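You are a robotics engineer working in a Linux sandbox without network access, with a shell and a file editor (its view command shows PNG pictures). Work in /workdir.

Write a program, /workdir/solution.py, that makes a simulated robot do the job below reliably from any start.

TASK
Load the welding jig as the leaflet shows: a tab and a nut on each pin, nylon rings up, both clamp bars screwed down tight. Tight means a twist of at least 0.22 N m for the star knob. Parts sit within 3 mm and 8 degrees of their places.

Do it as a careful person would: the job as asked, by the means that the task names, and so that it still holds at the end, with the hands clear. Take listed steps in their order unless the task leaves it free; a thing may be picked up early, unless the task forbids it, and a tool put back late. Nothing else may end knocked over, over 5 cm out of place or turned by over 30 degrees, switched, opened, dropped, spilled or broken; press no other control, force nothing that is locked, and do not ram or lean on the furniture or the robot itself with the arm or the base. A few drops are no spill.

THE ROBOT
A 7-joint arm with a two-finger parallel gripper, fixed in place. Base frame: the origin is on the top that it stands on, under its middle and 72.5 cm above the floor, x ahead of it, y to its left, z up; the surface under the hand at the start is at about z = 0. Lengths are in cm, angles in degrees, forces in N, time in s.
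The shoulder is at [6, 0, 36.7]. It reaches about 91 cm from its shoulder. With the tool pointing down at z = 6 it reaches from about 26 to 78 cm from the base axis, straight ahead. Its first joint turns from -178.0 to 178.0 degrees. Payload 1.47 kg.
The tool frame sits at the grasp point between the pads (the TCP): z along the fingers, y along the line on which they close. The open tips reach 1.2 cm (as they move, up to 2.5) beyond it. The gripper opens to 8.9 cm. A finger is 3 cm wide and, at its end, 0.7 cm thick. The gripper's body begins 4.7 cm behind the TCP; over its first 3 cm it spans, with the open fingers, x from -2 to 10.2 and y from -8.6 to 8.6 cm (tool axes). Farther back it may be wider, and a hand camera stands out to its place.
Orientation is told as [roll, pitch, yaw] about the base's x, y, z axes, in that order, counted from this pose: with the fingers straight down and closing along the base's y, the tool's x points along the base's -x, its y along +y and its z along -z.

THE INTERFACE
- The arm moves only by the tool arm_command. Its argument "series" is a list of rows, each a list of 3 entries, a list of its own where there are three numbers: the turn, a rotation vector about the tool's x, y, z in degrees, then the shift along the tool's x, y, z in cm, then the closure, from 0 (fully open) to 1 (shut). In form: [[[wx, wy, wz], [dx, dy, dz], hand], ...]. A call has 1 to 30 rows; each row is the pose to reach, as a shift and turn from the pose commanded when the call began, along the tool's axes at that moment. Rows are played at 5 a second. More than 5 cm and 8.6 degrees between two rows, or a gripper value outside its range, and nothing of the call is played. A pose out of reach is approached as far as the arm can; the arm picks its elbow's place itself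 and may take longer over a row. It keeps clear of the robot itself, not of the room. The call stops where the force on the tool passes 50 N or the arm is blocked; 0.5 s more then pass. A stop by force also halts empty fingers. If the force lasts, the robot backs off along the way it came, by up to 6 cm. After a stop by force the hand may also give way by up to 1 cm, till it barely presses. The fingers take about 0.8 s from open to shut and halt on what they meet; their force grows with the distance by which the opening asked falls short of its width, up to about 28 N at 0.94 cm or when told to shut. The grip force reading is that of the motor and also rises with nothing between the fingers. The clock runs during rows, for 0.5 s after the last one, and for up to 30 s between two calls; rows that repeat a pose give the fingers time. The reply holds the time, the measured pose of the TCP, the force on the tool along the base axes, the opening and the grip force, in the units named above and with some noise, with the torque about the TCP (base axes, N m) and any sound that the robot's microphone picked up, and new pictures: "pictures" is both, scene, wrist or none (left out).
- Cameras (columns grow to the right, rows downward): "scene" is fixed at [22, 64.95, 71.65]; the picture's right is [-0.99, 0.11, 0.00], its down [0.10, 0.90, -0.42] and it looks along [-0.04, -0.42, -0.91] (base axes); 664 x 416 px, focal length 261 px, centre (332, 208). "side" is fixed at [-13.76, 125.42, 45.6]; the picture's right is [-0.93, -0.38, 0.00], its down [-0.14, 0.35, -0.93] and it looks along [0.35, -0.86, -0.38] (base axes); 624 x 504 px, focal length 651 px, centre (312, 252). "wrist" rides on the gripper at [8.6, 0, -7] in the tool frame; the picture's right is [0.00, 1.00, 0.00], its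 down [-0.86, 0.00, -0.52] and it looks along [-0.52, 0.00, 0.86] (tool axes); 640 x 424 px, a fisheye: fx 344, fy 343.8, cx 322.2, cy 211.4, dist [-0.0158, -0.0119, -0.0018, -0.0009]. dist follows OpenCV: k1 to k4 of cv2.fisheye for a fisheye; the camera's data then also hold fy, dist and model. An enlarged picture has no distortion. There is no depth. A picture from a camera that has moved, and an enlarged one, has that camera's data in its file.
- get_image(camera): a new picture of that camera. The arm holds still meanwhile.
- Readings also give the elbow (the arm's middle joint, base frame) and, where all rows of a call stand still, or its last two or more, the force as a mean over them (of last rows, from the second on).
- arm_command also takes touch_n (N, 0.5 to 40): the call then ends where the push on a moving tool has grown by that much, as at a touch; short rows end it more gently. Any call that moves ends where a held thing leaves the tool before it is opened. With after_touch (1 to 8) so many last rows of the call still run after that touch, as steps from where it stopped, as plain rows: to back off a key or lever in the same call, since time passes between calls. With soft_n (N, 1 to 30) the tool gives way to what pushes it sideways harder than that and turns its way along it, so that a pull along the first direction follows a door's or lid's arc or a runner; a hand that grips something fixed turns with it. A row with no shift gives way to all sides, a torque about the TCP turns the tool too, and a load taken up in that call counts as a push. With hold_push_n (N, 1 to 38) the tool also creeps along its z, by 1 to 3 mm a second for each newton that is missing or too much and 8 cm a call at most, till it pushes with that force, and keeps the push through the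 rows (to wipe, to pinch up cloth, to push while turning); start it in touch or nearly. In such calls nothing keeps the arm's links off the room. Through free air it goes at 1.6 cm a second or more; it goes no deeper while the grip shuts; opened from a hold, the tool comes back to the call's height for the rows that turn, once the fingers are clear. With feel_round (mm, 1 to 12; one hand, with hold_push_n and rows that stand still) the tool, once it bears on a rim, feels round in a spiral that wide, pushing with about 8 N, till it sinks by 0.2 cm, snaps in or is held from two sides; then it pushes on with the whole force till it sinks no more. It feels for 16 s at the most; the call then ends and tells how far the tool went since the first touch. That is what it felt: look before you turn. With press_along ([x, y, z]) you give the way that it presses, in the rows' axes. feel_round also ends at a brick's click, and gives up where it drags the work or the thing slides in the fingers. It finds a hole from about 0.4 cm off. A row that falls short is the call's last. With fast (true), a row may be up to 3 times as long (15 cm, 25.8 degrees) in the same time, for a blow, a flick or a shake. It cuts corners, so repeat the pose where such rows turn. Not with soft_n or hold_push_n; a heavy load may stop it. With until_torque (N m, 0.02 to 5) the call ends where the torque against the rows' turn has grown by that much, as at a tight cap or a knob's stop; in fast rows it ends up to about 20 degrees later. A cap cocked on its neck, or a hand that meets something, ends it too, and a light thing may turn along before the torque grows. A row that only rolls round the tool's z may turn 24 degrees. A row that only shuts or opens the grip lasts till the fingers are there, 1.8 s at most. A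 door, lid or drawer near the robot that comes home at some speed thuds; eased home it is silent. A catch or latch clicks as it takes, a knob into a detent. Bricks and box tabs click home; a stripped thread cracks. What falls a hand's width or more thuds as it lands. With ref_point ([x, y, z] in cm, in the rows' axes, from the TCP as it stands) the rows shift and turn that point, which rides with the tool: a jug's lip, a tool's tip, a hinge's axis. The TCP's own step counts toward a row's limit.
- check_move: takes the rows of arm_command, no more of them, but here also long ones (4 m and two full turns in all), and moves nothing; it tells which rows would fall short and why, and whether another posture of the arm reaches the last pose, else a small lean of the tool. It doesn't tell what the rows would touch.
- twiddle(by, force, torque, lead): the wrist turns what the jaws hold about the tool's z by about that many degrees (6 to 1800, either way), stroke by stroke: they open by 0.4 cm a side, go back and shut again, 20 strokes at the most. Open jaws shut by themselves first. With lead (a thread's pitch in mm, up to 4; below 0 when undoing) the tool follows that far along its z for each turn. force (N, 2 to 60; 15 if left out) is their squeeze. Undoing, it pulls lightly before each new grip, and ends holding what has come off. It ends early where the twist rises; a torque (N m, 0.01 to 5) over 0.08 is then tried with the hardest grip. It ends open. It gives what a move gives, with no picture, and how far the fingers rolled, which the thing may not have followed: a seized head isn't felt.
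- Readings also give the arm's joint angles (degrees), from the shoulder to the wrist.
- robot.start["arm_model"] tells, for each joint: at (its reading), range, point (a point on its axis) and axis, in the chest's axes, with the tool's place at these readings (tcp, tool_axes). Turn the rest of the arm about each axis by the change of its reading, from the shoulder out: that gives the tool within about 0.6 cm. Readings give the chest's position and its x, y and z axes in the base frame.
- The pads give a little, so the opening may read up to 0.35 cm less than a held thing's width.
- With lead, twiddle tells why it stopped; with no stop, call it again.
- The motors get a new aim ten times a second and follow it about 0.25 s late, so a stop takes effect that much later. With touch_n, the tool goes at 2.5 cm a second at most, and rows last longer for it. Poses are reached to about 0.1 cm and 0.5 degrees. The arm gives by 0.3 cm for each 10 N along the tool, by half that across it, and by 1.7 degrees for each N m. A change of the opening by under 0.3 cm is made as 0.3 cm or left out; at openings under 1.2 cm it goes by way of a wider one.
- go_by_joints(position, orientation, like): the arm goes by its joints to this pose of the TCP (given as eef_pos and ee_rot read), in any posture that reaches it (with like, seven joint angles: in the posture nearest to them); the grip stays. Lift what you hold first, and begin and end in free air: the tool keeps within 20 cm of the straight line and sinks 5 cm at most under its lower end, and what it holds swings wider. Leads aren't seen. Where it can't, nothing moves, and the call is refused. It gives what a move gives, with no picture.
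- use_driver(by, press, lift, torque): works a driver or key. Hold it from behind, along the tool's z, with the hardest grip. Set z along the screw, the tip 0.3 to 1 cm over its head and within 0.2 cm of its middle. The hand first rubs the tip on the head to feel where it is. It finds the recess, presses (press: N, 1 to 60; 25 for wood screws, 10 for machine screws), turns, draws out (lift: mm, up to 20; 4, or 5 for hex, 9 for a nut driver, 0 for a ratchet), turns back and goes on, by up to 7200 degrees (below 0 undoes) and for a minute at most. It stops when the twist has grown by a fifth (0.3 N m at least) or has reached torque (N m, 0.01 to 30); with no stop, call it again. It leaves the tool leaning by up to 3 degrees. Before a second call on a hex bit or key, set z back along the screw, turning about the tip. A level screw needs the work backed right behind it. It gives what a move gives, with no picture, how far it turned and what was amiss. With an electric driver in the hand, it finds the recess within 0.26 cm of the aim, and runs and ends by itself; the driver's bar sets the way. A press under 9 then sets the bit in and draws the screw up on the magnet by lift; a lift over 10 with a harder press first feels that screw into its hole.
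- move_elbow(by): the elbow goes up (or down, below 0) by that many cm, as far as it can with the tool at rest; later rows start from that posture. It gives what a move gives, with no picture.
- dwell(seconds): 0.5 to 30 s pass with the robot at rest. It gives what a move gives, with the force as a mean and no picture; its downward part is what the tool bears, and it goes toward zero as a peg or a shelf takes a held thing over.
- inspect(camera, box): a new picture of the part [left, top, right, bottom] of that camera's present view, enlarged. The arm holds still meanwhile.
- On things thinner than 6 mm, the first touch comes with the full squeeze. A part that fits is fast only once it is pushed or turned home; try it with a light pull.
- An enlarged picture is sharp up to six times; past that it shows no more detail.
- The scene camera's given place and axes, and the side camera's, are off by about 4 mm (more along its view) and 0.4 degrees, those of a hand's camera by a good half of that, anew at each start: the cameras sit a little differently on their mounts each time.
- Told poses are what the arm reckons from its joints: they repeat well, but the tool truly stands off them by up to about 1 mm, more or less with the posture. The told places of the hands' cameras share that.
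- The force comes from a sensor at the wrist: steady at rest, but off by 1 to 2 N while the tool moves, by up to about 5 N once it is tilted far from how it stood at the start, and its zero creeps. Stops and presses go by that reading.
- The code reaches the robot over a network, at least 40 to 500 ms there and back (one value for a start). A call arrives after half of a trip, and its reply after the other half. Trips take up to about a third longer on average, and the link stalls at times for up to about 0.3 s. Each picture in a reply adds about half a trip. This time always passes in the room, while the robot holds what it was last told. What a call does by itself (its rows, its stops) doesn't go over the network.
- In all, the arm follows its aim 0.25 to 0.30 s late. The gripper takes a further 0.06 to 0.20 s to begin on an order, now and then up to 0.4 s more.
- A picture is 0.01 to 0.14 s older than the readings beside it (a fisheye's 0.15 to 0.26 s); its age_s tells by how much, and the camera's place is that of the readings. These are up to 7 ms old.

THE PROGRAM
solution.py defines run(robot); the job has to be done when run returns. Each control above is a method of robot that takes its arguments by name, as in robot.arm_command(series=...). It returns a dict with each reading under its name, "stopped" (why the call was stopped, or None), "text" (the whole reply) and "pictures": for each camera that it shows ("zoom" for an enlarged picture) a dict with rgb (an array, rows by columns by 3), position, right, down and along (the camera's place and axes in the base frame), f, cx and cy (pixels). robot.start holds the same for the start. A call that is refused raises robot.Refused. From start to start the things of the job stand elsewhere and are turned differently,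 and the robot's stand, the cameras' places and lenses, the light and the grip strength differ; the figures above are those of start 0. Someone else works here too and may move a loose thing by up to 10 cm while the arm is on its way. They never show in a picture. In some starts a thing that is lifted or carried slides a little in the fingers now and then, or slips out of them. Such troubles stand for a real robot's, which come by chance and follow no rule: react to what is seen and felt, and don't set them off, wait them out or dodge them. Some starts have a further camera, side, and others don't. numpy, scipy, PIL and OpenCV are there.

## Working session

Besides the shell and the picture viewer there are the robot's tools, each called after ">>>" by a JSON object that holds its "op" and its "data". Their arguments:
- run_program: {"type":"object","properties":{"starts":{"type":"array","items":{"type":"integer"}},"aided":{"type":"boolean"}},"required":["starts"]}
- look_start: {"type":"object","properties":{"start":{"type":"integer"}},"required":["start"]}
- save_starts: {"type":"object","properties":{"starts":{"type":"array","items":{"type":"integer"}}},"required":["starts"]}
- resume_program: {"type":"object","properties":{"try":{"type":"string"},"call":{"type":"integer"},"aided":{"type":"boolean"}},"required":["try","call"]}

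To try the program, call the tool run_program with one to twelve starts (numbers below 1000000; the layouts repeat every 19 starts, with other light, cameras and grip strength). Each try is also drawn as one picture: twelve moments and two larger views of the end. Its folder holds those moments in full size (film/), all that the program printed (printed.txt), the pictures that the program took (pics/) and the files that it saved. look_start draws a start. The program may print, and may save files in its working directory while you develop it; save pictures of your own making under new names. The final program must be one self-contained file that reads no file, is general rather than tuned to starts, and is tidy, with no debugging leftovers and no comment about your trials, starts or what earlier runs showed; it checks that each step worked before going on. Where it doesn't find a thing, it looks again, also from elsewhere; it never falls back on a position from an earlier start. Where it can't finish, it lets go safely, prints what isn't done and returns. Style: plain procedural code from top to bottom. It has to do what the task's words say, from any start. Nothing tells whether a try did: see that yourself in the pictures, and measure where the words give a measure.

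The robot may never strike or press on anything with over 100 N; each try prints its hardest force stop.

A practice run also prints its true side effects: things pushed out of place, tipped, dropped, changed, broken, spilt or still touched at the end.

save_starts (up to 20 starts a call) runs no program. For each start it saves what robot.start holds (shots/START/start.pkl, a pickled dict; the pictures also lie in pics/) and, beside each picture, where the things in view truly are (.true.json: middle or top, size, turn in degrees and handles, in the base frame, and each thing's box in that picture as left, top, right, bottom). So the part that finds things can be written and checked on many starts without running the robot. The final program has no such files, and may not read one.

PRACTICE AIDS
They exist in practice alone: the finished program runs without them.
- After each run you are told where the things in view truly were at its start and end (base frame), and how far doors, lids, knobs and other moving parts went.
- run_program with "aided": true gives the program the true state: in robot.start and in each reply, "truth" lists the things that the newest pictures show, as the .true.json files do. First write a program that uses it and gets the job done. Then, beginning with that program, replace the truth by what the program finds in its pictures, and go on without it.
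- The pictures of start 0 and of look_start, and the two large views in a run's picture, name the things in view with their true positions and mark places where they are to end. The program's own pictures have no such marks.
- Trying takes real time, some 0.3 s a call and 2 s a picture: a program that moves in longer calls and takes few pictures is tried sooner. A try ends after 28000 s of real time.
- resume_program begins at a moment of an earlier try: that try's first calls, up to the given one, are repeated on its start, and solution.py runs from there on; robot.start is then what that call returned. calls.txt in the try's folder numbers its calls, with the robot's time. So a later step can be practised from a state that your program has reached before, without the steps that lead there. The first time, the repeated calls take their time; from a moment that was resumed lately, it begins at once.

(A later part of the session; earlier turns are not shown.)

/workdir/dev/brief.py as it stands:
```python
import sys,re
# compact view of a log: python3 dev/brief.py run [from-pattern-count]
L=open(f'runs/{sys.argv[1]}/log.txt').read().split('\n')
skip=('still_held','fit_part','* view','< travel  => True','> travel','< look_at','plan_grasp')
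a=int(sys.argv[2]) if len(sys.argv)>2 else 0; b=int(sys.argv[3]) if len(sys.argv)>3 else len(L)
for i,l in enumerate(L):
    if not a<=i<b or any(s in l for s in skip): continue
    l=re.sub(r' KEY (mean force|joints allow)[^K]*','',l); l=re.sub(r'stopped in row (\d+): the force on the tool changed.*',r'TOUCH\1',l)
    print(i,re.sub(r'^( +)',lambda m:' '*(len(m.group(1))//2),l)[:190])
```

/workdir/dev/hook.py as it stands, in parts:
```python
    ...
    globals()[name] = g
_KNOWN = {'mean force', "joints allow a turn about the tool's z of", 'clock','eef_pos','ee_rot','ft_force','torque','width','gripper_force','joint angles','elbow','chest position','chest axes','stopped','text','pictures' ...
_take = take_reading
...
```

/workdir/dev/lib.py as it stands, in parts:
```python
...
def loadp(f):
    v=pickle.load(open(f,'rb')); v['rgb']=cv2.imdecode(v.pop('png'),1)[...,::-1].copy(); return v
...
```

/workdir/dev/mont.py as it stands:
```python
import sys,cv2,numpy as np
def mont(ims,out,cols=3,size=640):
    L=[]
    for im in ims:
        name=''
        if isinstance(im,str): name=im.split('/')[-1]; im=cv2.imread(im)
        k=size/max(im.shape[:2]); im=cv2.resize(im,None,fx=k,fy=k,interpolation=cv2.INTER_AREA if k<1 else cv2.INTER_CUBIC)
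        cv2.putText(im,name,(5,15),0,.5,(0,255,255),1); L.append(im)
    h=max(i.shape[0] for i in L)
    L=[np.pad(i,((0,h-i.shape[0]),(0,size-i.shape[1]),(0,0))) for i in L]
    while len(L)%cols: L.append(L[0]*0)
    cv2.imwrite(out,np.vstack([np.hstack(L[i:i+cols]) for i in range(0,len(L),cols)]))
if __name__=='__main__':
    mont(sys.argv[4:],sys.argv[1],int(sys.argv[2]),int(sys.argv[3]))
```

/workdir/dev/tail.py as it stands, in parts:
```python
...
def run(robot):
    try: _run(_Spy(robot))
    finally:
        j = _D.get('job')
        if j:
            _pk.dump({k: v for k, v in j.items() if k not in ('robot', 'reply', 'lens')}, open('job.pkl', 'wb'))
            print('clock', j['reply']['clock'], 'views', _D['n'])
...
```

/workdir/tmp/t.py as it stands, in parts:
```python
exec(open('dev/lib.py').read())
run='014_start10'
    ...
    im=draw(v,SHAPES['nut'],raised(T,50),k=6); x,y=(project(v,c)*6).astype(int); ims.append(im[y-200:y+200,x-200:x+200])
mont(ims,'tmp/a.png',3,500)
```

```bash
cd /workdir; for s in 6 9 12 13 14 15 16 17; do echo == $s; grep -n "INJECTED\|CASE\|TRUTH\|left the tool\|< fill\|> set_down\|50 N" runs/015_start$s/log.txt | sed 's/  */ /g; s/F \[.*J \[[^]]*\]//; s/.name.: .[a-z ]*., //; s/.size.: [^]]*\], //; s/, .box.*//; s/(np.float64//' | cut -c1-150 | grep -v "< fill => <"; done
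```

```text
== 6
342: > set_down [32.59 -2.07 3.10 | az -44.8 lean 0.0]
417: INJECTED DROP nut [-12.48 -0.01 6.99]
441: TRUTH nut [{'centre': [50.2, 15.6, 4.0], 'yaw': -12.0, 'tilt': 0, 'foot_top_z': [3.4, 4.6]}]
462: CASE 1 nut true(jig) [-12.45 0.03 4. ] rolled 0.1 found (array([ 0.02, 0.04, -0.07]), 1) q 0.66
489: INJECTED DROP nut [-4.44 0.03 6.97]
513: TRUTH nut [{'centre': [42.2, 11.3, 4.0], 'yaw': 171.0, 'tilt': 0, 'foot_top_z': [3.4, 4.6]}]
534: CASE 2 nut true(jig) [-3.76 -2.61 4. ] rolled 2.7 found (array([ 0.11, 0.01, -0.07]), 1) q 0.67
597: > set_down [38.23 3.60 4.00 | az -134.8 lean 0.0]
604: INJECTED DROP nut [-4.99 12.48 4.6 ]
628: TRUTH nut [{'centre': [53.7, 1.5, 0.6], 'yaw': 62.0, 'tilt': 0, 'foot_top_z': [0.0, 1.2]}]
649: CASE 3 nut true(jig) [-4.92 12.45 0.6 ] rolled 0.1 found (array([ 0.07, 0.04, -0.15]), 1) q 0.74
722: INJECTED DROP nut [15.94 -0.19 6.82]
746: TRUTH nut [{'centre': [27.5, -6.6, 0.6], 'yaw': 155.0, 'tilt': 0, 'foot_top_z': [0.0, 1.2]}]
767: CASE 4 nut true(jig) [19.3 -0.42 0.6 ] rolled 3.4 found (array([ 0.12, 0.05, -0.02]), 1) q 0.74
834: INJECTED DROP bar [13.87 12.8 5.64]
858: TRUTH bar [{'centre': [40.3, -17.8, 0.7], 'yaw': -134.0, 'tilt': 180, 'foot_top_z': [0.0, 1.4]}]
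878: CASE 5 bar true(jig) [18.22 16.56 0.7 ] rolled 5.7 found (array([ 0.09, 0.02, -0.02]), 3) q 0.79
975:< fill => None (377.0s)
== 9
144: INJECTED DROP tab [-14.26 0.06 7.23]
184: TRUTH tab []
298: INJECTED DROP tab [-3.51 2.09 8.76]
337: TRUTH tab []
376: TRUTH tab []
377:< fill => None (3.6s)
== 12
368: > set_down [39.63 12.13 3.10 | az -45.0 lean 0.0]
413: . t330 [39.42 12.23 7.18 | az 134.9 lean 0.4] w0.61  stopped in row 9: the held thing left the tool; the commanded pose is now the measured one g
450: INJECTED DROP nut [-10.56 -1.01 7.06]
474: TRUTH nut [{'centre': [53.7, 28.3, 2.4], 'yaw': 151.0, 'tilt': 90, 'foot_top_z': [1.2, 3.7]}]
495: CASE 1 nut true(jig) [-8.88 -1.48 2.4 ] rolled 1.8 found (array([ 0.06, 0.1 , -0.06]), 91) q 0.64
515: > set_down [57.30 29.81 4.00 | az -135.0 lean 0.0]
598: INJECTED DROP nut [-2.91 -0.26 7. ]
622: TRUTH nut [{'centre': [48.4, 21.9, 2.2], 'yaw': 158.0, 'tilt': 0, 'foot_top_z': [1.6, 2.8]}]
643: CASE 2 nut true(jig) [-0.61 -0.71 2.2 ] rolled 2.3 found (array([ 0.05, 0.05, -0.1 ]), 1) q 0.80
710: INJECTED DROP nut [29.46 14.75 8.9 ]
733: TRUTH nut [{'centre': [38.3, -10.7, 0.6], 'yaw': 19.0, 'tilt': 0, 'foot_top_z': [0.0, 1.2]}]
754: CASE 3 nut true(jig) [29.59 15.2 0.6 ] rolled 0.5 found (array([ 0.04, 0.1 , -0.12]), 0) q 0.76
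819: INJECTED DROP nut [31.64 20.5 4.65]
843: TRUTH nut [{'centre': [39.0, -15.7, 0.8], 'yaw': 174.0, 'tilt': 90, 'foot_top_z': [0.0, 1.6]}]
863: CASE 4 nut true(jig) [32.63 19.23 0.8 ] rolled 1.6 found (array([ 0.01, 0.07, -0.01]), 92) q 0.64
884: > set_down [39.63 12.13 4.00 | az -135.0 lean 0.0]
988: > set_down [55.93 25.53 4.10 | az -135.0 lean 0.0]
1051: > set_down [55.93 25.53 4.10 | az -135.0 lean 0.0]
1114: > set_down [55.93 25.53 4.10 | az -135.0 lean 0.0]
1177: > set_down [55.93 25.53 4.10 | az -135.0 lean 0.0]
1240: > set_down [55.93 25.53 4.10 | az -135.0 lean 0.0]
1303: > set_down [55.93 25.53 4.10 | az -135.0 lean 0.0]
1366: > set_down [55.93 25.53 4.10 | az -135.0 lean 0.0]
1429: > set_down [55.93 25.53 4.10 | az -135.0 lean 0.0]
1492: > set_down [55.93 25.53 4.10 | az -135.0 lean 0.0]
1555: > set_down [55.93 25.53 4.10 | az -135.0 lean 0.0]
1618: > set_down [55.93 25.53 4.10 | az -135.0 lean 0.0]
1681: > set_down [55.93 25.53 4.10 | az -135.0 lean 0.0]
1744: > set_down [55.93 25.53 4.10 | az -135.0 lean 0.0]
1807: > set_down [55.93 25.53 4.10 | az -135.0 lean 0.0]
1870: > set_down [55.93 25.53 4.10 | az -135.0 lean 0.0]
1933: > set_down [55.93 25.53 4.10 | az -135.0 lean 0.0]
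1967:< fill => None (18.5s)
== 13
117: INJECTED DROP tab [-15.54 -0.88 7.23]
141: TRUTH tab [{'centre': [60.6, 29.2, 1.2], 'yaw': -22.0, 'tilt': 17, 'foot_top_z': [0.0, 2.3]}]
162: CASE 1 tab true(jig) [-19.58 -2.27 1.2 ] rolled 4.3 found (array([-0.06, -0.08, -0.1 ]), 17) q 0.72
228: INJECTED DROP tab [-8.67 -3.39 7.14]
252: TRUTH tab [{'centre': [50.6, 25.3, 1.5], 'yaw': -63.0, 'tilt': 21, 'foot_top_z': [0.0, 3.0]}]
273: CASE 2 tab true(jig) [-9.76 -6.59 1.5 ] rolled 3.4 found (array([-0.04, -0.01, -0.04]), 22) q 0.74
380: INJECTED DROP tab [-2.64 -2.98 8.86]
403: TRUTH tab [{'centre': [47.0, 22.0, 1.4], 'yaw': -39.0, 'tilt': 21, 'foot_top_z': [0.0, 2.8]}]
424: CASE 3 tab true(jig) [-4.88 -6.81 1.4 ] rolled 4.4 found (array([-0.06, -0.03, 0. ]), 21) q 0.71
491: INJECTED DROP nut [ -1.92 -11.54 5.01]
515: TRUTH nut [{'centre': [39.6, 23.4, 0.6], 'yaw': -55.0, 'tilt': 0, 'foot_top_z': [0.0, 1.2]}]
536: CASE 4 nut true(jig) [ -0.64 -13.04 0.6 ] rolled 2.0 found (array([-0.03, -0.03, -0.05]), 0) q 0.79
602: INJECTED DROP nut [5.79 5.29 5.74]
626: TRUTH nut [{'centre': [49.7, -2.3, 0.8], 'yaw': 90.0, 'tilt': 90, 'foot_top_z': [-0.4, 2.1]}]
647: CASE 5 nut true(jig) [10.41 12.27 0.8 ] rolled 8.4 found (array([-0.03, -0.07, -0.02]), 92) q 0.61
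667: > set_down [51.55 16.92 4.00 | az -135.0 lean 0.0]
701: TRUTH nut [{'centre': [41.7, 23.8, 0.6], 'yaw': -85.0, 'tilt': 0, 'foot_top_z': [0.0, 1.2]}]
722: CASE 6 nut true(jig) [ -2.41 -11.83 0.6 ] rolled 0.7 found (array([-0.11, 0. , -0.05]), 1) q 0.74
787: INJECTED DROP nut [6.1 0.67 8.98]
810: TRUTH nut [{'centre': [41.8, 4.2, 4.2], 'yaw': 123.0, 'tilt': 90, 'foot_top_z': [3.0, 5.5]}]
831: CASE 7 nut true(jig) [11.39 2.09 4.2 ] rolled 5.5 found (array([-0.09, -0.09, -0.03]), 92) q 0.54
847: . t754 [42.60 4.51 6.99 | az 32.8 lean 28.2] w0.00  stopped in row 2: the force on the tool passed its limit at 50 N (the readings are from after
848: . t755 [42.62 4.56 7.00 | az 32.8 lean 28.1] w3.48  g0 KEY stops so far: 1, the hardest at 50 N
849: . t757 [44.19 5.69 10.69 | az 32.7 lean 28.0] w3.48  g0 KEY stops so far: 1, the hardest at 50 N
854: . t763 [17.59 -21.53 6.57 | az -79.2 lean 0.2] w3.18  g0 KEY stops so far: 1, the hardest at 50 N
860: . t765 [17.61 -21.61 6.56 | az -78.2 lean 0.2] w3.18  g0 KEY stops so far: 1, the hardest at 50 N
861: . t766 [17.61 -21.61 4.59 | az -78.3 lean 0.2] w3.18  g0 KEY stops so far: 1, the hardest at 50 N
862: . t768 [17.64 -21.74 2.64 | az -77.8 lean 0.1] w3.18  g0 KEY stops so far: 1, the hardest at 50 N
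863: . t770 [17.65 -21.75 2.64 | az -77.8 lean 0.1] w1.63  g26 KEY stops so far: 1, the hardest at 50 N
864: . t773 [17.63 -21.62 6.69 | az -77.8 lean 0.1] w1.63  g27 KEY stops so far: 1, the hardest at 50 N
869: . t781 [45.24 10.56 8.73 | az -14.5 lean 0.3] w1.63  g26 KEY stops so far: 1, the hardest at 50 N
870: . t782 [45.22 10.56 8.75 | az -14.5 lean 0.3] w1.63  g26 KEY stops so far: 1, the hardest at 50 N
880: . t785 [45.51 10.59 8.50 | az -13.9 lean 0.3] w1.63  g25 KEY stops so far: 1, the hardest at 50 N
881: . t786 [45.38 10.50 8.36 | az -14.4 lean 0.3] w1.63  g26 KEY stops so far: 1, the hardest at 50 N
882: . t787 [45.50 10.63 8.07 | az -14.4 lean 0.3] w1.63  g26 KEY stops so far: 1, the hardest at 50 N
884: . t792 [45.48 10.59 6.00 | az -13.8 lean 0.0] w1.63  stopped in row 19: the force on the tool changed by as much as was asked; the commanded pose
886: . t793 [45.45 10.49 6.00 | az -13.8 lean 0.1] w2.29  g0 KEY stops so far: 1, the hardest at 50 N
887: . t795 [45.45 10.56 10.07 | az -13.8 lean 0.1] w2.29  g0 KEY stops so far: 1, the hardest at 50 N
896: . t802 [45.57 6.52 10.68 | az 32.7 lean 39.9] w3.48  g0 KEY stops so far: 1, the hardest at 50 N
903: . t806 [40.50 3.22 10.71 | az 60.2 lean 28.1] w3.48  g0 KEY stops so far: 1, the hardest at 50 N
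909: . t808 [40.61 3.22 10.71 | az 60.7 lean 28.1] w2.66  g0 KEY stops so far: 1, the hardest at 50 N
910: . t810 [40.57 3.18 8.69 | az 60.7 lean 28.2] w2.66  g0 KEY stops so far: 1, the hardest at 50 N
911: . t812 [40.56 3.28 6.71 | az 61.1 lean 27.6] w2.66  stopped in row 6: the force on the tool changed by as much as was asked; the commanded pose n
912: . t814 [40.54 3.28 6.80 | az 61.1 lean 27.6] w2.66  g0 KEY stops so far: 1, the hardest at 50 N
913: . t816 [40.53 3.28 6.91 | az 61.1 lean 27.6] w1.89  g26 KEY stops so far: 1, the hardest at 50 N
914: . t818 [40.55 3.26 10.68 | az 60.7 lean 28.2] w1.89  g26 KEY stops so far: 1, the hardest at 50 N
917: > set_down [39.54 4.89 4.00 | az -135.0 lean 0.0]
921: . t821 [40.77 4.87 10.32 | az 66.0 lean 21.0] w1.89  g26 KEY stops so far: 1, the hardest at 50 N
922: . t822 [40.94 6.36 10.00 | az 71.5 lean 13.4] w2.81  g0 KEY stops so far: 1, the hardest at 50 N
923: . t824 [40.95 6.36 9.99 | az 71.5 lean 13.4] w0.00  g21 KEY stops so far: 1, the hardest at 50 N
924: INJECTED DROP nut [10. -0.24 7.35]
926: . t826 [40.95 6.36 9.99 | az 71.5 lean 13.4] w0.00  g21 KEY stops so far: 1, the hardest at 50 N
928: . t828 [40.89 6.42 13.01 | az 71.5 lean 13.3] w0.81  g0 KEY stops so far: 1, the hardest at 50 N
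931: . t832 [41.95 7.02 20.20 | az 10.9 lean 3.0] w8.88  g0 KEY stops so far: 1, the hardest at 50 N
937: . t838 [40.74 7.57 20.16 | az 120.7 lean 3.0] w8.88  g0 KEY stops so far: 1, the hardest at 50 N
943: . t844 [40.80 6.45 20.15 | az -33.3 lean 3.2] w8.88  g0 KEY stops so far: 1, the hardest at 50 N
944: . t847 [40.95 6.03 20.13 | az -99.0 lean 3.1] w8.88  g0 KEY stops so far: 1, the hardest at 50 N
948: TRUTH nut [{'centre': [41.1, 5.3, 4.0], 'yaw': -12.0, 'tilt': 0, 'foot_top_z': [3.4, 4.6]}]
951: . t853 [38.11 4.64 11.33 | az 8.3 lean 3.2] w8.88  g0 KEY stops so far: 1, the hardest at 50 N
957: . t858 [42.51 2.57 11.33 | az 118.3 lean 3.2] w8.88  g0 KEY stops so far: 1, the hardest at 50 N
963: . t864 [41.91 6.39 11.31 | az -35.6 lean 3.0] w8.88  g0 KEY stops so far: 1, the hardest at 50 N
964: . t868 [41.60 8.06 11.30 | az -101.5 lean 2.8] w8.88  g0 KEY stops so far: 1, the hardest at 50 N
969: CASE 8 nut true(jig) [11.11 0.82 4. ] rolled 1.5 found (array([-0.03, -0.01, -0.11]), 0) q 0.66
976: . t876 [41.03 5.34 10.33 | az 18.9 lean 0.3] w3.51  g0 KEY stops so far: 1, the hardest at 50 N
982: . t879 [41.13 5.33 10.32 | az 17.9 lean 0.3] w3.51  g0 KEY stops so far: 1, the hardest at 50 N
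983: . t881 [41.08 5.33 8.25 | az 17.9 lean 0.3] w3.51  g0 KEY stops so far: 1, the hardest at 50 N
984: . t882 [41.10 5.29 6.33 | az 17.9 lean 0.4] w3.51  g0 KEY stops so far: 1, the hardest at 50 N
985: . t884 [41.10 5.30 6.33 | az 17.9 lean 0.4] w1.89  g26 KEY stops so far: 1, the hardest at 50 N
986: . t887 [41.07 5.36 10.26 | az 17.9 lean 0.4] w1.89  g26 KEY stops so far: 1, the hardest at 50 N
991: . t889 [39.53 4.88 9.25 | az 15.1 lean 0.6] w1.89  g26 KEY stops so far: 1, the hardest at 50 N
1001: . t891 [39.58 4.98 8.85 | az 15.1 lean 0.4] w1.89  g26 KEY stops so far: 1, the hardest at 50 N
1002: . t892 [39.54 4.87 8.49 | az 14.6 lean 0.4] w1.89  g26 KEY stops so far: 1, the hardest at 50 N
1003: . t894 [39.69 4.99 8.32 | az 14.6 lean 0.4] w1.89  g26 KEY stops so far: 1, the hardest at 50 N
1005: . t898 [39.58 4.94 6.34 | az 14.6 lean 0.2] w1.89  stopped in row 19: the force on the tool changed by as much as was asked; the commanded pose 
1007: . t900 [39.58 4.94 6.33 | az 14.6 lean 0.2] w2.59  g0 KEY stops so far: 1, the hardest at 50 N
1008: . t901 [39.56 4.92 10.43 | az 14.6 lean 0.2] w2.59  g0 KEY stops so far: 1, the hardest at 50 N
1017: . t905 [56.09 6.27 6.88 | az 47.2 lean 0.1] w3.40  g0 KEY stops so far: 1, the hardest at 50 N
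1023: . t907 [56.31 6.17 6.96 | az 47.1 lean 0.0] w3.40  g0 KEY stops so far: 1, the hardest at 50 N
1024: . t909 [56.26 6.17 4.98 | az 47.1 lean 0.1] w3.40  g0 KEY stops so far: 1, the hardest at 50 N
1025: . t911 [56.18 6.10 2.89 | az 47.1 lean 0.1] w3.40  g0 KEY stops so far: 1, the hardest at 50 N
1026: . t912 [56.18 6.11 2.91 | az 47.1 lean 0.1] w1.81  g26 KEY stops so far: 1, the hardest at 50 N
1027: . t915 [56.25 6.10 6.91 | az 47.1 lean 0.1] w1.81  g26 KEY stops so far: 1, the hardest at 50 N
1032: . t918 [56.19 15.21 9.80 | az 45.5 lean 0.1] w1.81  g26 KEY stops so far: 1, the hardest at 50 N
1033: . t920 [55.77 18.27 10.14 | az 45.4 lean 0.1] w2.66  g0 KEY stops so far: 1, the hardest at 50 N
1034: . t922 [55.76 18.27 10.14 | az 44.9 lean 0.1] w0.00  g22 KEY stops so far: 1, the hardest at 50 N
1035: INJECTED DROP bar [-8.49 2.07 7.93]
1037: . t923 [55.76 18.27 10.14 | az 44.9 lean 0.1] w0.00  g21 KEY stops so far: 1, the hardest at 50 N
1041: . t927 [56.66 18.50 20.19 | az 20.4 lean 3.0] w8.88  g0 KEY stops so far: 1, the hardest at 50 N
1047: . t932 [55.32 18.93 20.15 | az 130.0 lean 2.9] w8.88  g0 KEY stops so far: 1, the hardest at 50 N
1053: . t938 [55.62 17.92 20.13 | az -24.2 lean 3.0] w8.88  g0 KEY stops so far: 1, the hardest at 50 N
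1054: . t941 [55.79 17.43 20.14 | az -89.8 lean 3.1] w8.88  g0 KEY stops so far: 1, the hardest at 50 N
1058: TRUTH bar [{'centre': [64.2, 8.7, 0.7], 'yaw': -125.0, 'tilt': 180, 'foot_top_z': [0.0, 1.4]}]
1061: . t947 [62.59 8.75 12.75 | az 9.0 lean 2.8] w8.88  g0 KEY stops so far: 1, the hardest at 50 N
1067: . t952 [64.57 7.90 12.79 | az 118.8 lean 2.8] w8.88  g0 KEY stops so far: 1, the hardest at 50 N
1073: . t958 [64.26 9.64 12.80 | az -35.3 lean 2.9] w8.88  g0 KEY stops so far: 1, the hardest at 50 N
1074: . t962 [64.07 10.30 12.82 | az -101.2 lean 2.9] w8.88  g0 KEY stops so far: 1, the hardest at 50 N
1079: CASE 9 bar true(jig) [-7.62 14.76 0.7 ] rolled 12.7 found (array([-0.04, 0.03, -0.02]), 1) q 0.76
1086: . t968 [65.55 10.75 7.67 | az -124.4 lean 20.1] w3.40  g0 KEY stops so far: 1, the hardest at 50 N
1092: . t971 [65.46 10.77 7.68 | az -124.4 lean 20.0] w3.40  g0 KEY stops so far: 1, the hardest at 50 N
1093: . t972 [65.48 10.75 5.67 | az -124.4 lean 20.1] w3.40  g0 KEY stops so far: 1, the hardest at 50 N
1094: . t974 [65.57 10.71 3.63 | az -124.4 lean 20.1] w3.40  g0 KEY stops so far: 1, the hardest at 50 N
1095: . t976 [65.58 10.72 3.64 | az -124.4 lean 20.0] w1.81  g26 KEY stops so far: 1, the hardest at 50 N
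1096: . t979 [65.50 10.74 7.63 | az -124.4 lean 20.0] w1.81  g26 KEY stops so far: 1, the hardest at 50 N
1101: . t984 [55.06 16.13 10.64 | az 30.3 lean 20.0] w1.81  g26 KEY stops so far: 1, the hardest at 50 N
1102: . t986 [54.01 16.64 10.88 | az 45.2 lean 19.9] w1.81  g26 KEY stops so far: 1, the hardest at 50 N
1112: . t988 [54.12 16.73 10.37 | az 45.2 lean 20.6] w1.81  g26 KEY stops so far: 1, the hardest at 50 N
1113: . t990 [54.20 16.76 10.12 | az 45.3 lean 20.1] w1.81  g26 KEY stops so far: 1, the hardest at 50 N
1114: . t991 [54.14 16.66 9.88 | az 45.1 lean 20.0] w1.81  g26 KEY stops so far: 1, the hardest at 50 N
1116: . t997 [54.20 16.68 7.04 | az 45.2 lean 20.3] w1.81  stopped in row 27: the force on the tool changed by as much as was asked; the commanded pos
1118: . t998 [54.22 16.68 7.05 | az 45.2 lean 20.3] w2.44  g0 KEY stops so far: 1, the hardest at 50 N
1119: . t1000 [54.14 16.75 12.01 | az 45.7 lean 20.3] w2.44  g0 KEY stops so far: 1, the hardest at 50 N
1128: . t1006 [23.25 -0.47 7.24 | az 21.6 lean 27.6] w3.37  g0 KEY stops so far: 1, the hardest at 50 N
1135: . t1010 [21.00 -1.45 7.19 | az 21.7 lean 20.1] w3.37  g0 KEY stops so far: 1, the hardest at 50 N
1141: . t1013 [21.00 -1.45 7.18 | az 21.7 lean 20.1] w3.37  g0 KEY stops so far: 1, the hardest at 50 N
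1142: . t1014 [20.99 -1.47 5.25 | az 21.7 lean 20.1] w3.37  g0 KEY stops so far: 1, the hardest at 50 N
1143: . t1016 [21.09 -1.41 3.38 | az 21.4 lean 19.9] w3.37  g0 KEY stops so far: 1, the hardest at 50 N
1144: . t1018 [21.08 -1.40 3.40 | az 21.4 lean 19.9] w1.81  g26 KEY stops so far: 1, the hardest at 50 N
1145: . t1020 [21.00 -1.37 7.34 | az 21.4 lean 19.9] w1.81  g26 KEY stops so far: 1, the hardest at 50 N
1150: . t1022 [24.23 -0.31 9.25 | az 24.6 lean 19.9] w1.81  g25 KEY stops so far: 1, the hardest at 50 N
1151: . t1024 [27.57 0.79 9.46 | az 27.9 lean 19.7] w2.66  g0 KEY stops so far: 1, the hardest at 50 N
1152: . t1026 [27.57 0.79 9.46 | az 27.9 lean 19.7] w0.00  g22 KEY stops so far: 1, the hardest at 50 N
1153: INJECTED DROP bar [23.74 -5.54 6.76]
1155: . t1027 [27.57 0.79 9.46 | az 27.9 lean 19.7] w0.00  g21 KEY stops so far: 1, the hardest at 50 N
1157: . t1029 [27.49 0.78 12.50 | az 27.9 lean 19.7] w0.81  g0 KEY stops so far: 1, the hardest at 50 N
1160: . t1034 [28.50 0.81 20.13 | az 2.4 lean 3.2] w8.88  g0 KEY stops so far: 1, the hardest at 50 N
1166: . t1039 [27.44 1.64 20.18 | az 112.4 lean 2.8] w8.88  g0 KEY stops so far: 1, the hardest at 50 N
1172: . t1045 [27.38 0.61 20.17 | az -41.7 lean 2.9] w8.88  g0 KEY stops so far: 1, the hardest at 50 N
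1173: . t1048 [27.34 0.07 20.21 | az -107.7 lean 2.9] w8.88  g0 KEY stops so far: 1, the hardest at 50 N
1177: TRUTH bar [{'centre': [25.2, -0.3, 0.7], 'yaw': -168.0, 'tilt': 0, 'foot_top_z': [0.0, 1.4]}]
1180: . t1054 [26.75 0.23 12.80 | az 0.7 lean 8.8] w8.88  g0 KEY stops so far: 1, the hardest at 50 N
1186: . t1059 [25.78 1.44 12.76 | az 80.8 lean 9.0] w8.88  g0 KEY stops so far: 1, the hardest at 50 N
1192: . t1065 [26.25 -0.72 12.78 | az -49.1 lean 9.1] w8.88  g0 KEY stops so far: 1, the hardest at 50 N
1197: CASE 10 bar true(jig) [26.31 -6.48 0.7 ] rolled 2.7 found (array([-0.11, -0.11, -0.01]), 0) q 0.81
1204: . t1072 [24.86 -0.40 7.21 | az 11.9 lean 9.9] w3.37  g0 KEY stops so far: 1, the hardest at 50 N
1210: . t1075 [24.88 -0.51 7.21 | az 11.8 lean 9.9] w3.37  g0 KEY stops so far: 1, the hardest at 50 N
1211: . t1076 [24.91 -0.48 5.16 | az 11.9 lean 9.9] w3.37  g0 KEY stops so far: 1, the hardest at 50 N
1212: . t1078 [24.94 -0.46 3.20 | az 12.1 lean 10.1] w3.37  g0 KEY stops so far: 1, the hardest at 50 N
1213: . t1080 [24.94 -0.48 3.20 | az 12.0 lean 10.1] w1.81  g26 KEY stops so far: 1, the hardest at 50 N
1214: . t1083 [24.88 -0.40 7.16 | az 12.0 lean 10.1] w1.81  g25 KEY stops so far: 1, the hardest at 50 N
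1219: . t1088 [43.63 6.20 10.32 | az 45.2 lean 10.2] w1.81  g26 KEY stops so far: 1, the hardest at 50 N
1229: . t1090 [43.66 6.20 9.92 | az 45.2 lean 10.2] w1.81  g26 KEY stops so far: 1, the hardest at 50 N
1230: . t1091 [43.58 6.09 9.71 | az 44.8 lean 9.9] w1.81  g27 KEY stops so far: 1, the hardest at 50 N
1231: . t1092 [43.64 6.13 9.44 | az 45.3 lean 9.9] w1.81  g26 KEY stops so far: 1, the hardest at 50 N
1233: . t1098 [43.70 6.16 6.60 | az 45.0 lean 10.1] w1.81  stopped in row 26: the force on the tool changed by as much as was asked; the commanded pos
1235: . t1100 [43.69 6.16 6.61 | az 44.9 lean 9.8] w2.48  g0 KEY stops so far: 1, the hardest at 50 N
1236: . t1101 [43.66 6.14 11.61 | az 44.9 lean 9.7] w2.48  g0 KEY stops so far: 1, the hardest at 50 N
1245: . t1106 [31.68 -5.24 7.53 | az -5.7 lean 0.1] w5.14  g0 KEY stops so far: 1, the hardest at 50 N
1251: . t1108 [31.79 -5.34 7.53 | az -5.7 lean 0.1] w5.14  g0 KEY stops so far: 1, the hardest at 50 N
1252: . t1110 [31.76 -5.40 5.53 | az -5.7 lean 0.2] w5.14  g0 KEY stops so far: 1, the hardest at 50 N
1253: . t1112 [31.87 -5.37 3.62 | az -6.2 lean 0.4] w5.14  g0 KEY stops so far: 1, the hardest at 50 N
1254: . t1114 [31.88 -5.38 3.61 | az -5.9 lean 0.4] w3.51  g26 KEY stops so far: 1, the hardest at 50 N
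1255: . t1116 [31.86 -5.39 7.58 | az -5.9 lean 0.3] w3.51  g25 KEY stops so far: 1, the hardest at 50 N
1260: . t1120 [41.77 -0.34 9.67 | az 6.5 lean 0.4] w3.51  g26 KEY stops so far: 1, the hardest at 50 N
1261: . t1121 [44.37 1.83 9.85 | az 10.2 lean 0.4] w4.40  g0 KEY stops so far: 1, the hardest at 50 N
1262: . t1123 [44.36 1.83 9.85 | az 10.3 lean 0.4] w0.00  g21 KEY stops so far: 1, the hardest at 50 N
1263: INJECTED DROP knob [11.33 5.56 7.59]
1265: . t1125 [44.36 1.83 9.85 | az 10.2 lean 0.4] w0.00  g21 KEY stops so far: 1, the hardest at 50 N
1267: . t1127 [44.37 1.81 12.80 | az 10.2 lean 0.5] w0.81  g0 KEY stops so far: 1, the hardest at 50 N
1270: . t1130 [45.14 1.65 20.18 | az 2.7 lean 2.7] w8.88  g0 KEY stops so far: 1, the hardest at 50 N
1276: . t1135 [44.08 2.53 20.18 | az 112.6 lean 3.1] w8.88  g0 KEY stops so far: 1, the hardest at 50 N
1282: . t1142 [43.98 1.48 20.13 | az -41.2 lean 3.0] w8.88  g0 KEY stops so far: 1, the hardest at 50 N
1283: . t1145 [44.06 1.04 20.16 | az -107.2 lean 3.0] w8.88  g0 KEY stops so far: 1, the hardest at 50 N
1287: TRUTH knob [{'centre': [48.7, -6.3, 1.4], 'yaw': -80.0, 'tilt': 180, 'foot_top_z': [0.0, 2.7]}]
1290: . t1150 [46.66 -6.10 10.39 | az -8.3 lean 2.9] w8.88  g0 KEY stops so far: 1, the hardest at 50 N
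1296: . t1154 [46.87 -7.32 10.41 | az 21.4 lean 2.9] w8.88  g0 KEY stops so far: 1, the hardest at 50 N
1302: . t1160 [50.15 -4.20 10.40 | az -118.5 lean 2.9] w8.88  g0 KEY stops so far: 1, the hardest at 50 N
1307: CASE 11 knob true(jig) [13.95 14.39 1.4 ] rolled 9.2 found (array([-0.12, -0.04, -0.11]), 180) q 0.76
1317: . t1173 [34.48 -23.73 7.56 | az -153.9 lean 0.2] w5.22  g0 KEY stops so far: 1, the hardest at 50 N
1324: . t1176 [34.61 -23.78 7.56 | az -139.1 lean 0.2] w5.22  g0 KEY stops so far: 1, the hardest at 50 N
1330: . t1178 [34.61 -23.78 7.55 | az -139.1 lean 0.2] w5.22  g0 KEY stops so far: 1, the hardest at 50 N
1331: . t1179 [34.57 -23.85 5.54 | az -139.1 lean 0.2] w5.22  g0 KEY stops so far: 1, the hardest at 50 N
1332: . t1181 [34.55 -23.80 3.64 | az -138.6 lean 0.3] w5.22  g0 KEY stops so far: 1, the hardest at 50 N
1333: . t1183 [34.53 -23.79 3.64 | az -138.6 lean 0.3] w3.55  g26 KEY stops so far: 1, the hardest at 50 N
1334: . t1186 [34.49 -23.86 7.53 | az -138.6 lean 0.3] w3.55  g26 KEY stops so far: 1, the hardest at 50 N
1339: . t1193 [55.64 18.38 10.72 | az -59.8 lean 0.0] w3.55  g25 KEY stops so far: 1, the hardest at 50 N
1340: . t1194 [55.65 18.34 10.77 | az -59.9 lean 0.1] w3.55  g26 KEY stops so far: 1, the hardest at 50 N
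1350: . t1196 [55.86 18.21 10.45 | az -59.4 lean 0.6] w3.55  g26 KEY stops so far: 1, the hardest at 50 N
1351: . t1198 [55.98 18.13 10.12 | az -59.4 lean 0.6] w3.55  g26 KEY stops so far: 1, the hardest at 50 N
1352: . t1199 [55.85 18.13 9.95 | az -59.4 lean 0.5] w3.55  g26 KEY stops so far: 1, the hardest at 50 N
1354: . t1201 [55.96 18.24 9.18 | az -59.4 lean 0.7] w3.55  stopped in row 9: the force on the tool changed by as much as was asked; the commanded pos
1356: . t1203 [55.89 18.15 9.16 | az -59.4 lean 0.2] w4.22  g0 KEY stops so far: 1, the hardest at 50 N
1357: . t1204 [55.93 18.15 12.03 | az -59.4 lean 0.2] w4.22  g0 KEY stops so far: 1, the hardest at 50 N
1411:< fill => None (119.5s)
1412:. t1236 [55.90 18.16 20.13 | az -59.4 lean 0.2] w4.22  g0 KEY stops so far: 1, the hardest at 50 N
== 14
121: INJECTED DROP tab [-12.48 0.04 11.51]
156: TRUTH tab [{'centre': [23.5, 24.5, 3.1], 'yaw': 90.0, 'tilt': 0, 'foot_top_z': [2.8, 3.4]}]
177: CASE 1 tab true(jig) [-12.59 -0.06 3.1 ] rolled 0.2 found (array([ 0.14, 0.12, -0.02]), 2) q 0.64
204: INJECTED DROP tab [-7.42 1.37 9.14]
227: TRUTH tab [{'centre': [25.6, 26.9, 5.1], 'yaw': 92.0, 'tilt': 38, 'foot_top_z': [3.4, 6.8]}]
248: CASE 2 tab true(jig) [-10.5 2.34 5.1 ] rolled 3.2 found (array([ 0.11, 0.02, -0.05]), 39) q 0.60
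268: > set_down [31.59 24.55 3.10 | az 90.0 lean 0.0]
427: INJECTED DROP nut [-9.6 -3.82 6.05]
451: TRUTH nut [{'centre': [28.0, 18.1, 0.6], 'yaw': 111.0, 'tilt': 0, 'foot_top_z': [0.0, 1.2]}]
472: CASE 3 nut true(jig) [-8.09 -6.46 0.6 ] rolled 3.0 found (array([ 0.12, 0.04, -0.05]), 1) q 0.72
539: INJECTED DROP nut [3.06 8.39 5.14]
563: TRUTH nut [{'centre': [39.8, 33.9, 0.6], 'yaw': -32.0, 'tilt': 0, 'foot_top_z': [0.0, 1.2]}]
584: CASE 4 nut true(jig) [3.7 9.35 0.6 ] rolled 1.1 found (array([ 0.14, 0.01, -0.06]), 1) q 0.77
650: INJECTED DROP nut [ 6.13 -0.58 6.87]
674: TRUTH nut [{'centre': [44.9, 23.2, 2.2], 'yaw': 1.0, 'tilt': 0, 'foot_top_z': [1.6, 2.8]}]
695: CASE 5 nut true(jig) [ 8.81 -1.35 2.2 ] rolled 2.8 found (array([ 0.11, 0.07, -0.08]), 0) q 0.80
838: INJECTED DROP nut [12.51 -0.04 6.88]
862: TRUTH nut [{'centre': [48.5, 24.5, 4.0], 'yaw': 0.0, 'tilt': 0, 'foot_top_z': [3.4, 4.6]}]
883: CASE 6 nut true(jig) [12.41 -0.05 4. ] rolled 0.1 found (array([ 0.14, 0. , -0.05]), 1) q 0.67
910: INJECTED DROP bar [2.04 5.79 7.45]
934: TRUTH bar [{'centre': [39.6, 41.5, 0.7], 'yaw': 9.0, 'tilt': 180, 'foot_top_z': [0.0, 1.4]}]
955: CASE 7 bar true(jig) [ 3.5 16.95 0.7 ] rolled 11.3 found (array([ 0.08, 0.04, -0.01]), 0) q 0.81
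1021: INJECTED DROP bar [15.94 -1.59 7.6 ]
1045: TRUTH bar [{'centre': [54.9, 14.4, 0.7], 'yaw': -158.0, 'tilt': 0, 'foot_top_z': [0.0, 1.4]}]
1066: CASE 8 bar true(jig) [ 18.81 -10.15 0.7 ] rolled 9.0 found (array([ 0.14, 0.07, -0.06]), 0) q 0.88
1132: INJECTED DROP knob [6.09 8.69 6.22]
1172: TRUTH knob []
1252: TRUTH knob []
1253:< fill => None 
== 15
144: INJECTED DROP tab [-24.19 -6.51 7.19]
168: TRUTH tab [{'centre': [8.8, 71.4, 2.3], 'yaw': -36.0, 'tilt': 0, 'foot_top_z': [2.0, 2.6]}, {'name': 'strap tab', 'centre': [16.6, 65.5, 2.3], 's
189: CASE 1 tab true(jig) [-32.37 -15.68 2.3 ] rolled 12.3 found (array([0.05, 0.08, 0.03]), 0) q 0.75
256: > set_down [24.52 43.55 3.10 | az 0.1 lean 0.0]
263: INJECTED DROP tab [-16.76 -14.72 4.42]
287: TRUTH tab [{'centre': [10.2, 58.5, 0.3], 'yaw': -13.0, 'tilt': 0, 'foot_top_z': [0.0, 0.6]}, {'name': 'strap tab', 'centre': [16.5, 65.5, 2.3], '
308: CASE 2 tab true(jig) [-19.47 -14.3 0.3 ] rolled 2.7 found (array([0.02, 0.04, 0.05]), 2) q 0.82
401:< fill => None (23.6s)
== 16
164: INJECTED DROP tab [-4.53 -0.05 8.85]
187: TRUTH tab [{'centre': [56.5, 23.4, 2.9], 'yaw': -70.0, 'tilt': 31, 'foot_top_z': [1.6, 4.2]}]
208: CASE 1 tab true(jig) [-7.43 -1.08 2.9 ] rolled 3.1 found (array([ 0.05, 0.08, -0.09]), 20) q 0.35
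228: > set_down [55.18 20.57 3.10 | az -45.2 lean 0.0]
305: > set_down [48.79 14.22 3.10 | az -45.2 lean 0.0]
312: INJECTED DROP tab [-27.98 -2.18 5.81]
335: TRUTH tab [{'centre': [72.7, 38.3, 1.8], 'yaw': -74.0, 'tilt': 21, 'foot_top_z': [0.8, 2.9]}]
355: CASE 2 tab true(jig) [-29.43 -0.22 1.8 ] rolled 2.4 found (array([0. , 0.02, 0.1 ]), 23) q 0.64
375: > set_down [48.79 14.22 3.10 | az -45.2 lean 0.0]
452: > set_down [43.12 8.58 3.10 | az -45.2 lean 0.0]
459: INJECTED DROP tab [-27.12 -9.66 5.58]
482: TRUTH tab [{'centre': [67.7, 45.1, 1.8], 'yaw': -74.0, 'tilt': 21, 'foot_top_z': [0.8, 2.8]}]
502: CASE 3 tab true(jig) [-30.68 -8.57 1.8 ] rolled 3.7 found (array([2.1 , 0.9 , 3.03]), 63) q 0.42
1194:< fill => None (192.5s)
== 17
144: INJECTED DROP tab [-12.52 -0.02 7.12]
168: TRUTH tab [{'centre': [63.2, -19.9, 1.1], 'yaw': -84.0, 'tilt': 156, 'foot_top_z': [0.0, 2.2]}]
189: CASE 1 tab true(jig) [-19.15 0.39 1.1 ] rolled 6.6 found (array([ 0.02, 0.01, -0.2 ]), 10) q 0.47
216: > set_down [56.55 -19.51 3.10 | az -90.0 lean 0.0]
291: INJECTED DROP tab [-15.86 -3.69 9.18]
330: TRUTH tab []
451: TRUTH tab []
452:< fill => None 
```

```bash
cd /workdir && sed -i "s/_KNOWN = {'mean force',/_KNOWN = {'stops so far', 'mean force',/" dev/hook.py && python3 dev/brief.py 015_start9 144 190 | grep -v "^[0-9]* *\. t" | cut -c1-120; for s in 9 14 17; do grep -n "view" runs/015_start$s/log.txt | grep "\* view" | awk -F: '{printf "%s:%s ", $1, $2}' | sed 's/  */ /g; s/\* view//g; s/ f[0-9]*//g' | tail -c 330; echo; done
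```

```text
144   < travel  => False 
146   > lose <tab [24.93 60.41 2.30 | az -3.4 lean 0.0]> [24.57 48.18  7.23]
148    > look_at [24.57 48.18  2.  ] 27.20 10 (0, 20, -20) slanted=True
154    > look_at [24.57 48.18  2.  ] 27.20 10 (110, 80, 50, 30) slanted=True
160    > look_at [24.57 48.18  2.  ] 27.20 10 (-110, -80, -50, -30) slanted=True
167    > look_at [24.57 48.18  2.  ] 40 12 (0, 0.00)
172    > look_at [24.57 48.18  2.  ] 40 12 (90, 45.00)
177    > look_at [24.57 48.18  2.  ] 40 12 (-90, -45.00)
183    TRUTH tab []
184   < lose  => None 
186  < put_on_seat  => False 
187  > pick <tab [34.29 60.25 2.30 | az 0.5 lean 0.0]> [24.52 46.41 3.10 | az -0.0 lean 0.0]
8: 1 16: 2 18: 3 21: 4 24: 5 27: 6 30: 7 33: 8 36: 9 39: 10 47: 11 48: 12 51: 13 54: 14 62: 15 63: 16 74: 17 80: 18 86: 19 92: 20 128: 21 154: 22 160: 23 167: 24 193: 25 209: 26 212: 27 225: 28 234: 29 250: 30 253: 31 266: 32 275: 33 282: 34 307: 35 313: 36 320: 37 346: 38 352: 39 359: 40 
: 96 881: 97 894: 98 920: 99 926: 100 933: 101 940: 102 946: 103 953: 104 964: 105 980: 106 983: 107 996: 108 1005: 109 1031: 110 1037: 111 1044: 112 1051: 113 1057: 114 1064: 115 1075: 116 1091: 117 1094: 118 1107: 119 1116: 120 1142: 121 1148: 122 1155: 123 1181: 124 1197: 125 1200: 126 1213: 127 1222: 128 1228: 129 1235: 130 
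4: 5 27: 6 30: 7 33: 8 36: 9 39: 10 47: 11 48: 12 56: 13 57: 14 60: 15 63: 16 74: 17 80: 18 86: 19 92: 20 128: 21 154: 22 160: 23 167: 24 174: 25 180: 26 187: 27 198: 28 205: 29 234: 30 250: 31 253: 32 266: 33 275: 34 300: 35 306: 36 313: 37 339: 38 355: 39 358: 40 371: 41 380: 42 396: 43 399: 44 412: 45 421: 46 427: 47 434: 48 
```

```bash
cd /workdir && cat > tmp/v.py <<'E'
exec(open('dev/lib.py').read())
ims=[]; S=int(os.environ.get('S',500))
for i in sys.argv[1:]:
    if '_' in i: run=i; continue
    v=loadp(f'runs/{run}/v{int(i):03d}.pkl'); im=(255*(v['rgb'][...,::-1]/255.)**0.7).astype(np.uint8).copy()
    h,w=im.shape[:2]; k=S/max(h,w); im=cv2.resize(im,None,fx=k,fy=k,interpolation=cv2.INTER_AREA); o=np.zeros((S,S,3),np.uint8); o[:im.shape[0],:im.shape[1]]=im[:S,:S]
    cv2.putText(o,run[9:]+':'+i,(5,25),0,0.7,(0,255,255),2); ims.append(o)
while len(ims)%3: ims.append(np.zeros((S,S,3),np.uint8))
cv2.imwrite('tmp/a.png',np.vstack([np.hstack(ims[i:i+3]) for i in range(0,len(ims),3)]))
E
S=450 timeout 100 python3 tmp/v.py 015_start9 22 23 35 015_start14 121 122 123 015_start17 35 36 37
```

```text
(no output)
```

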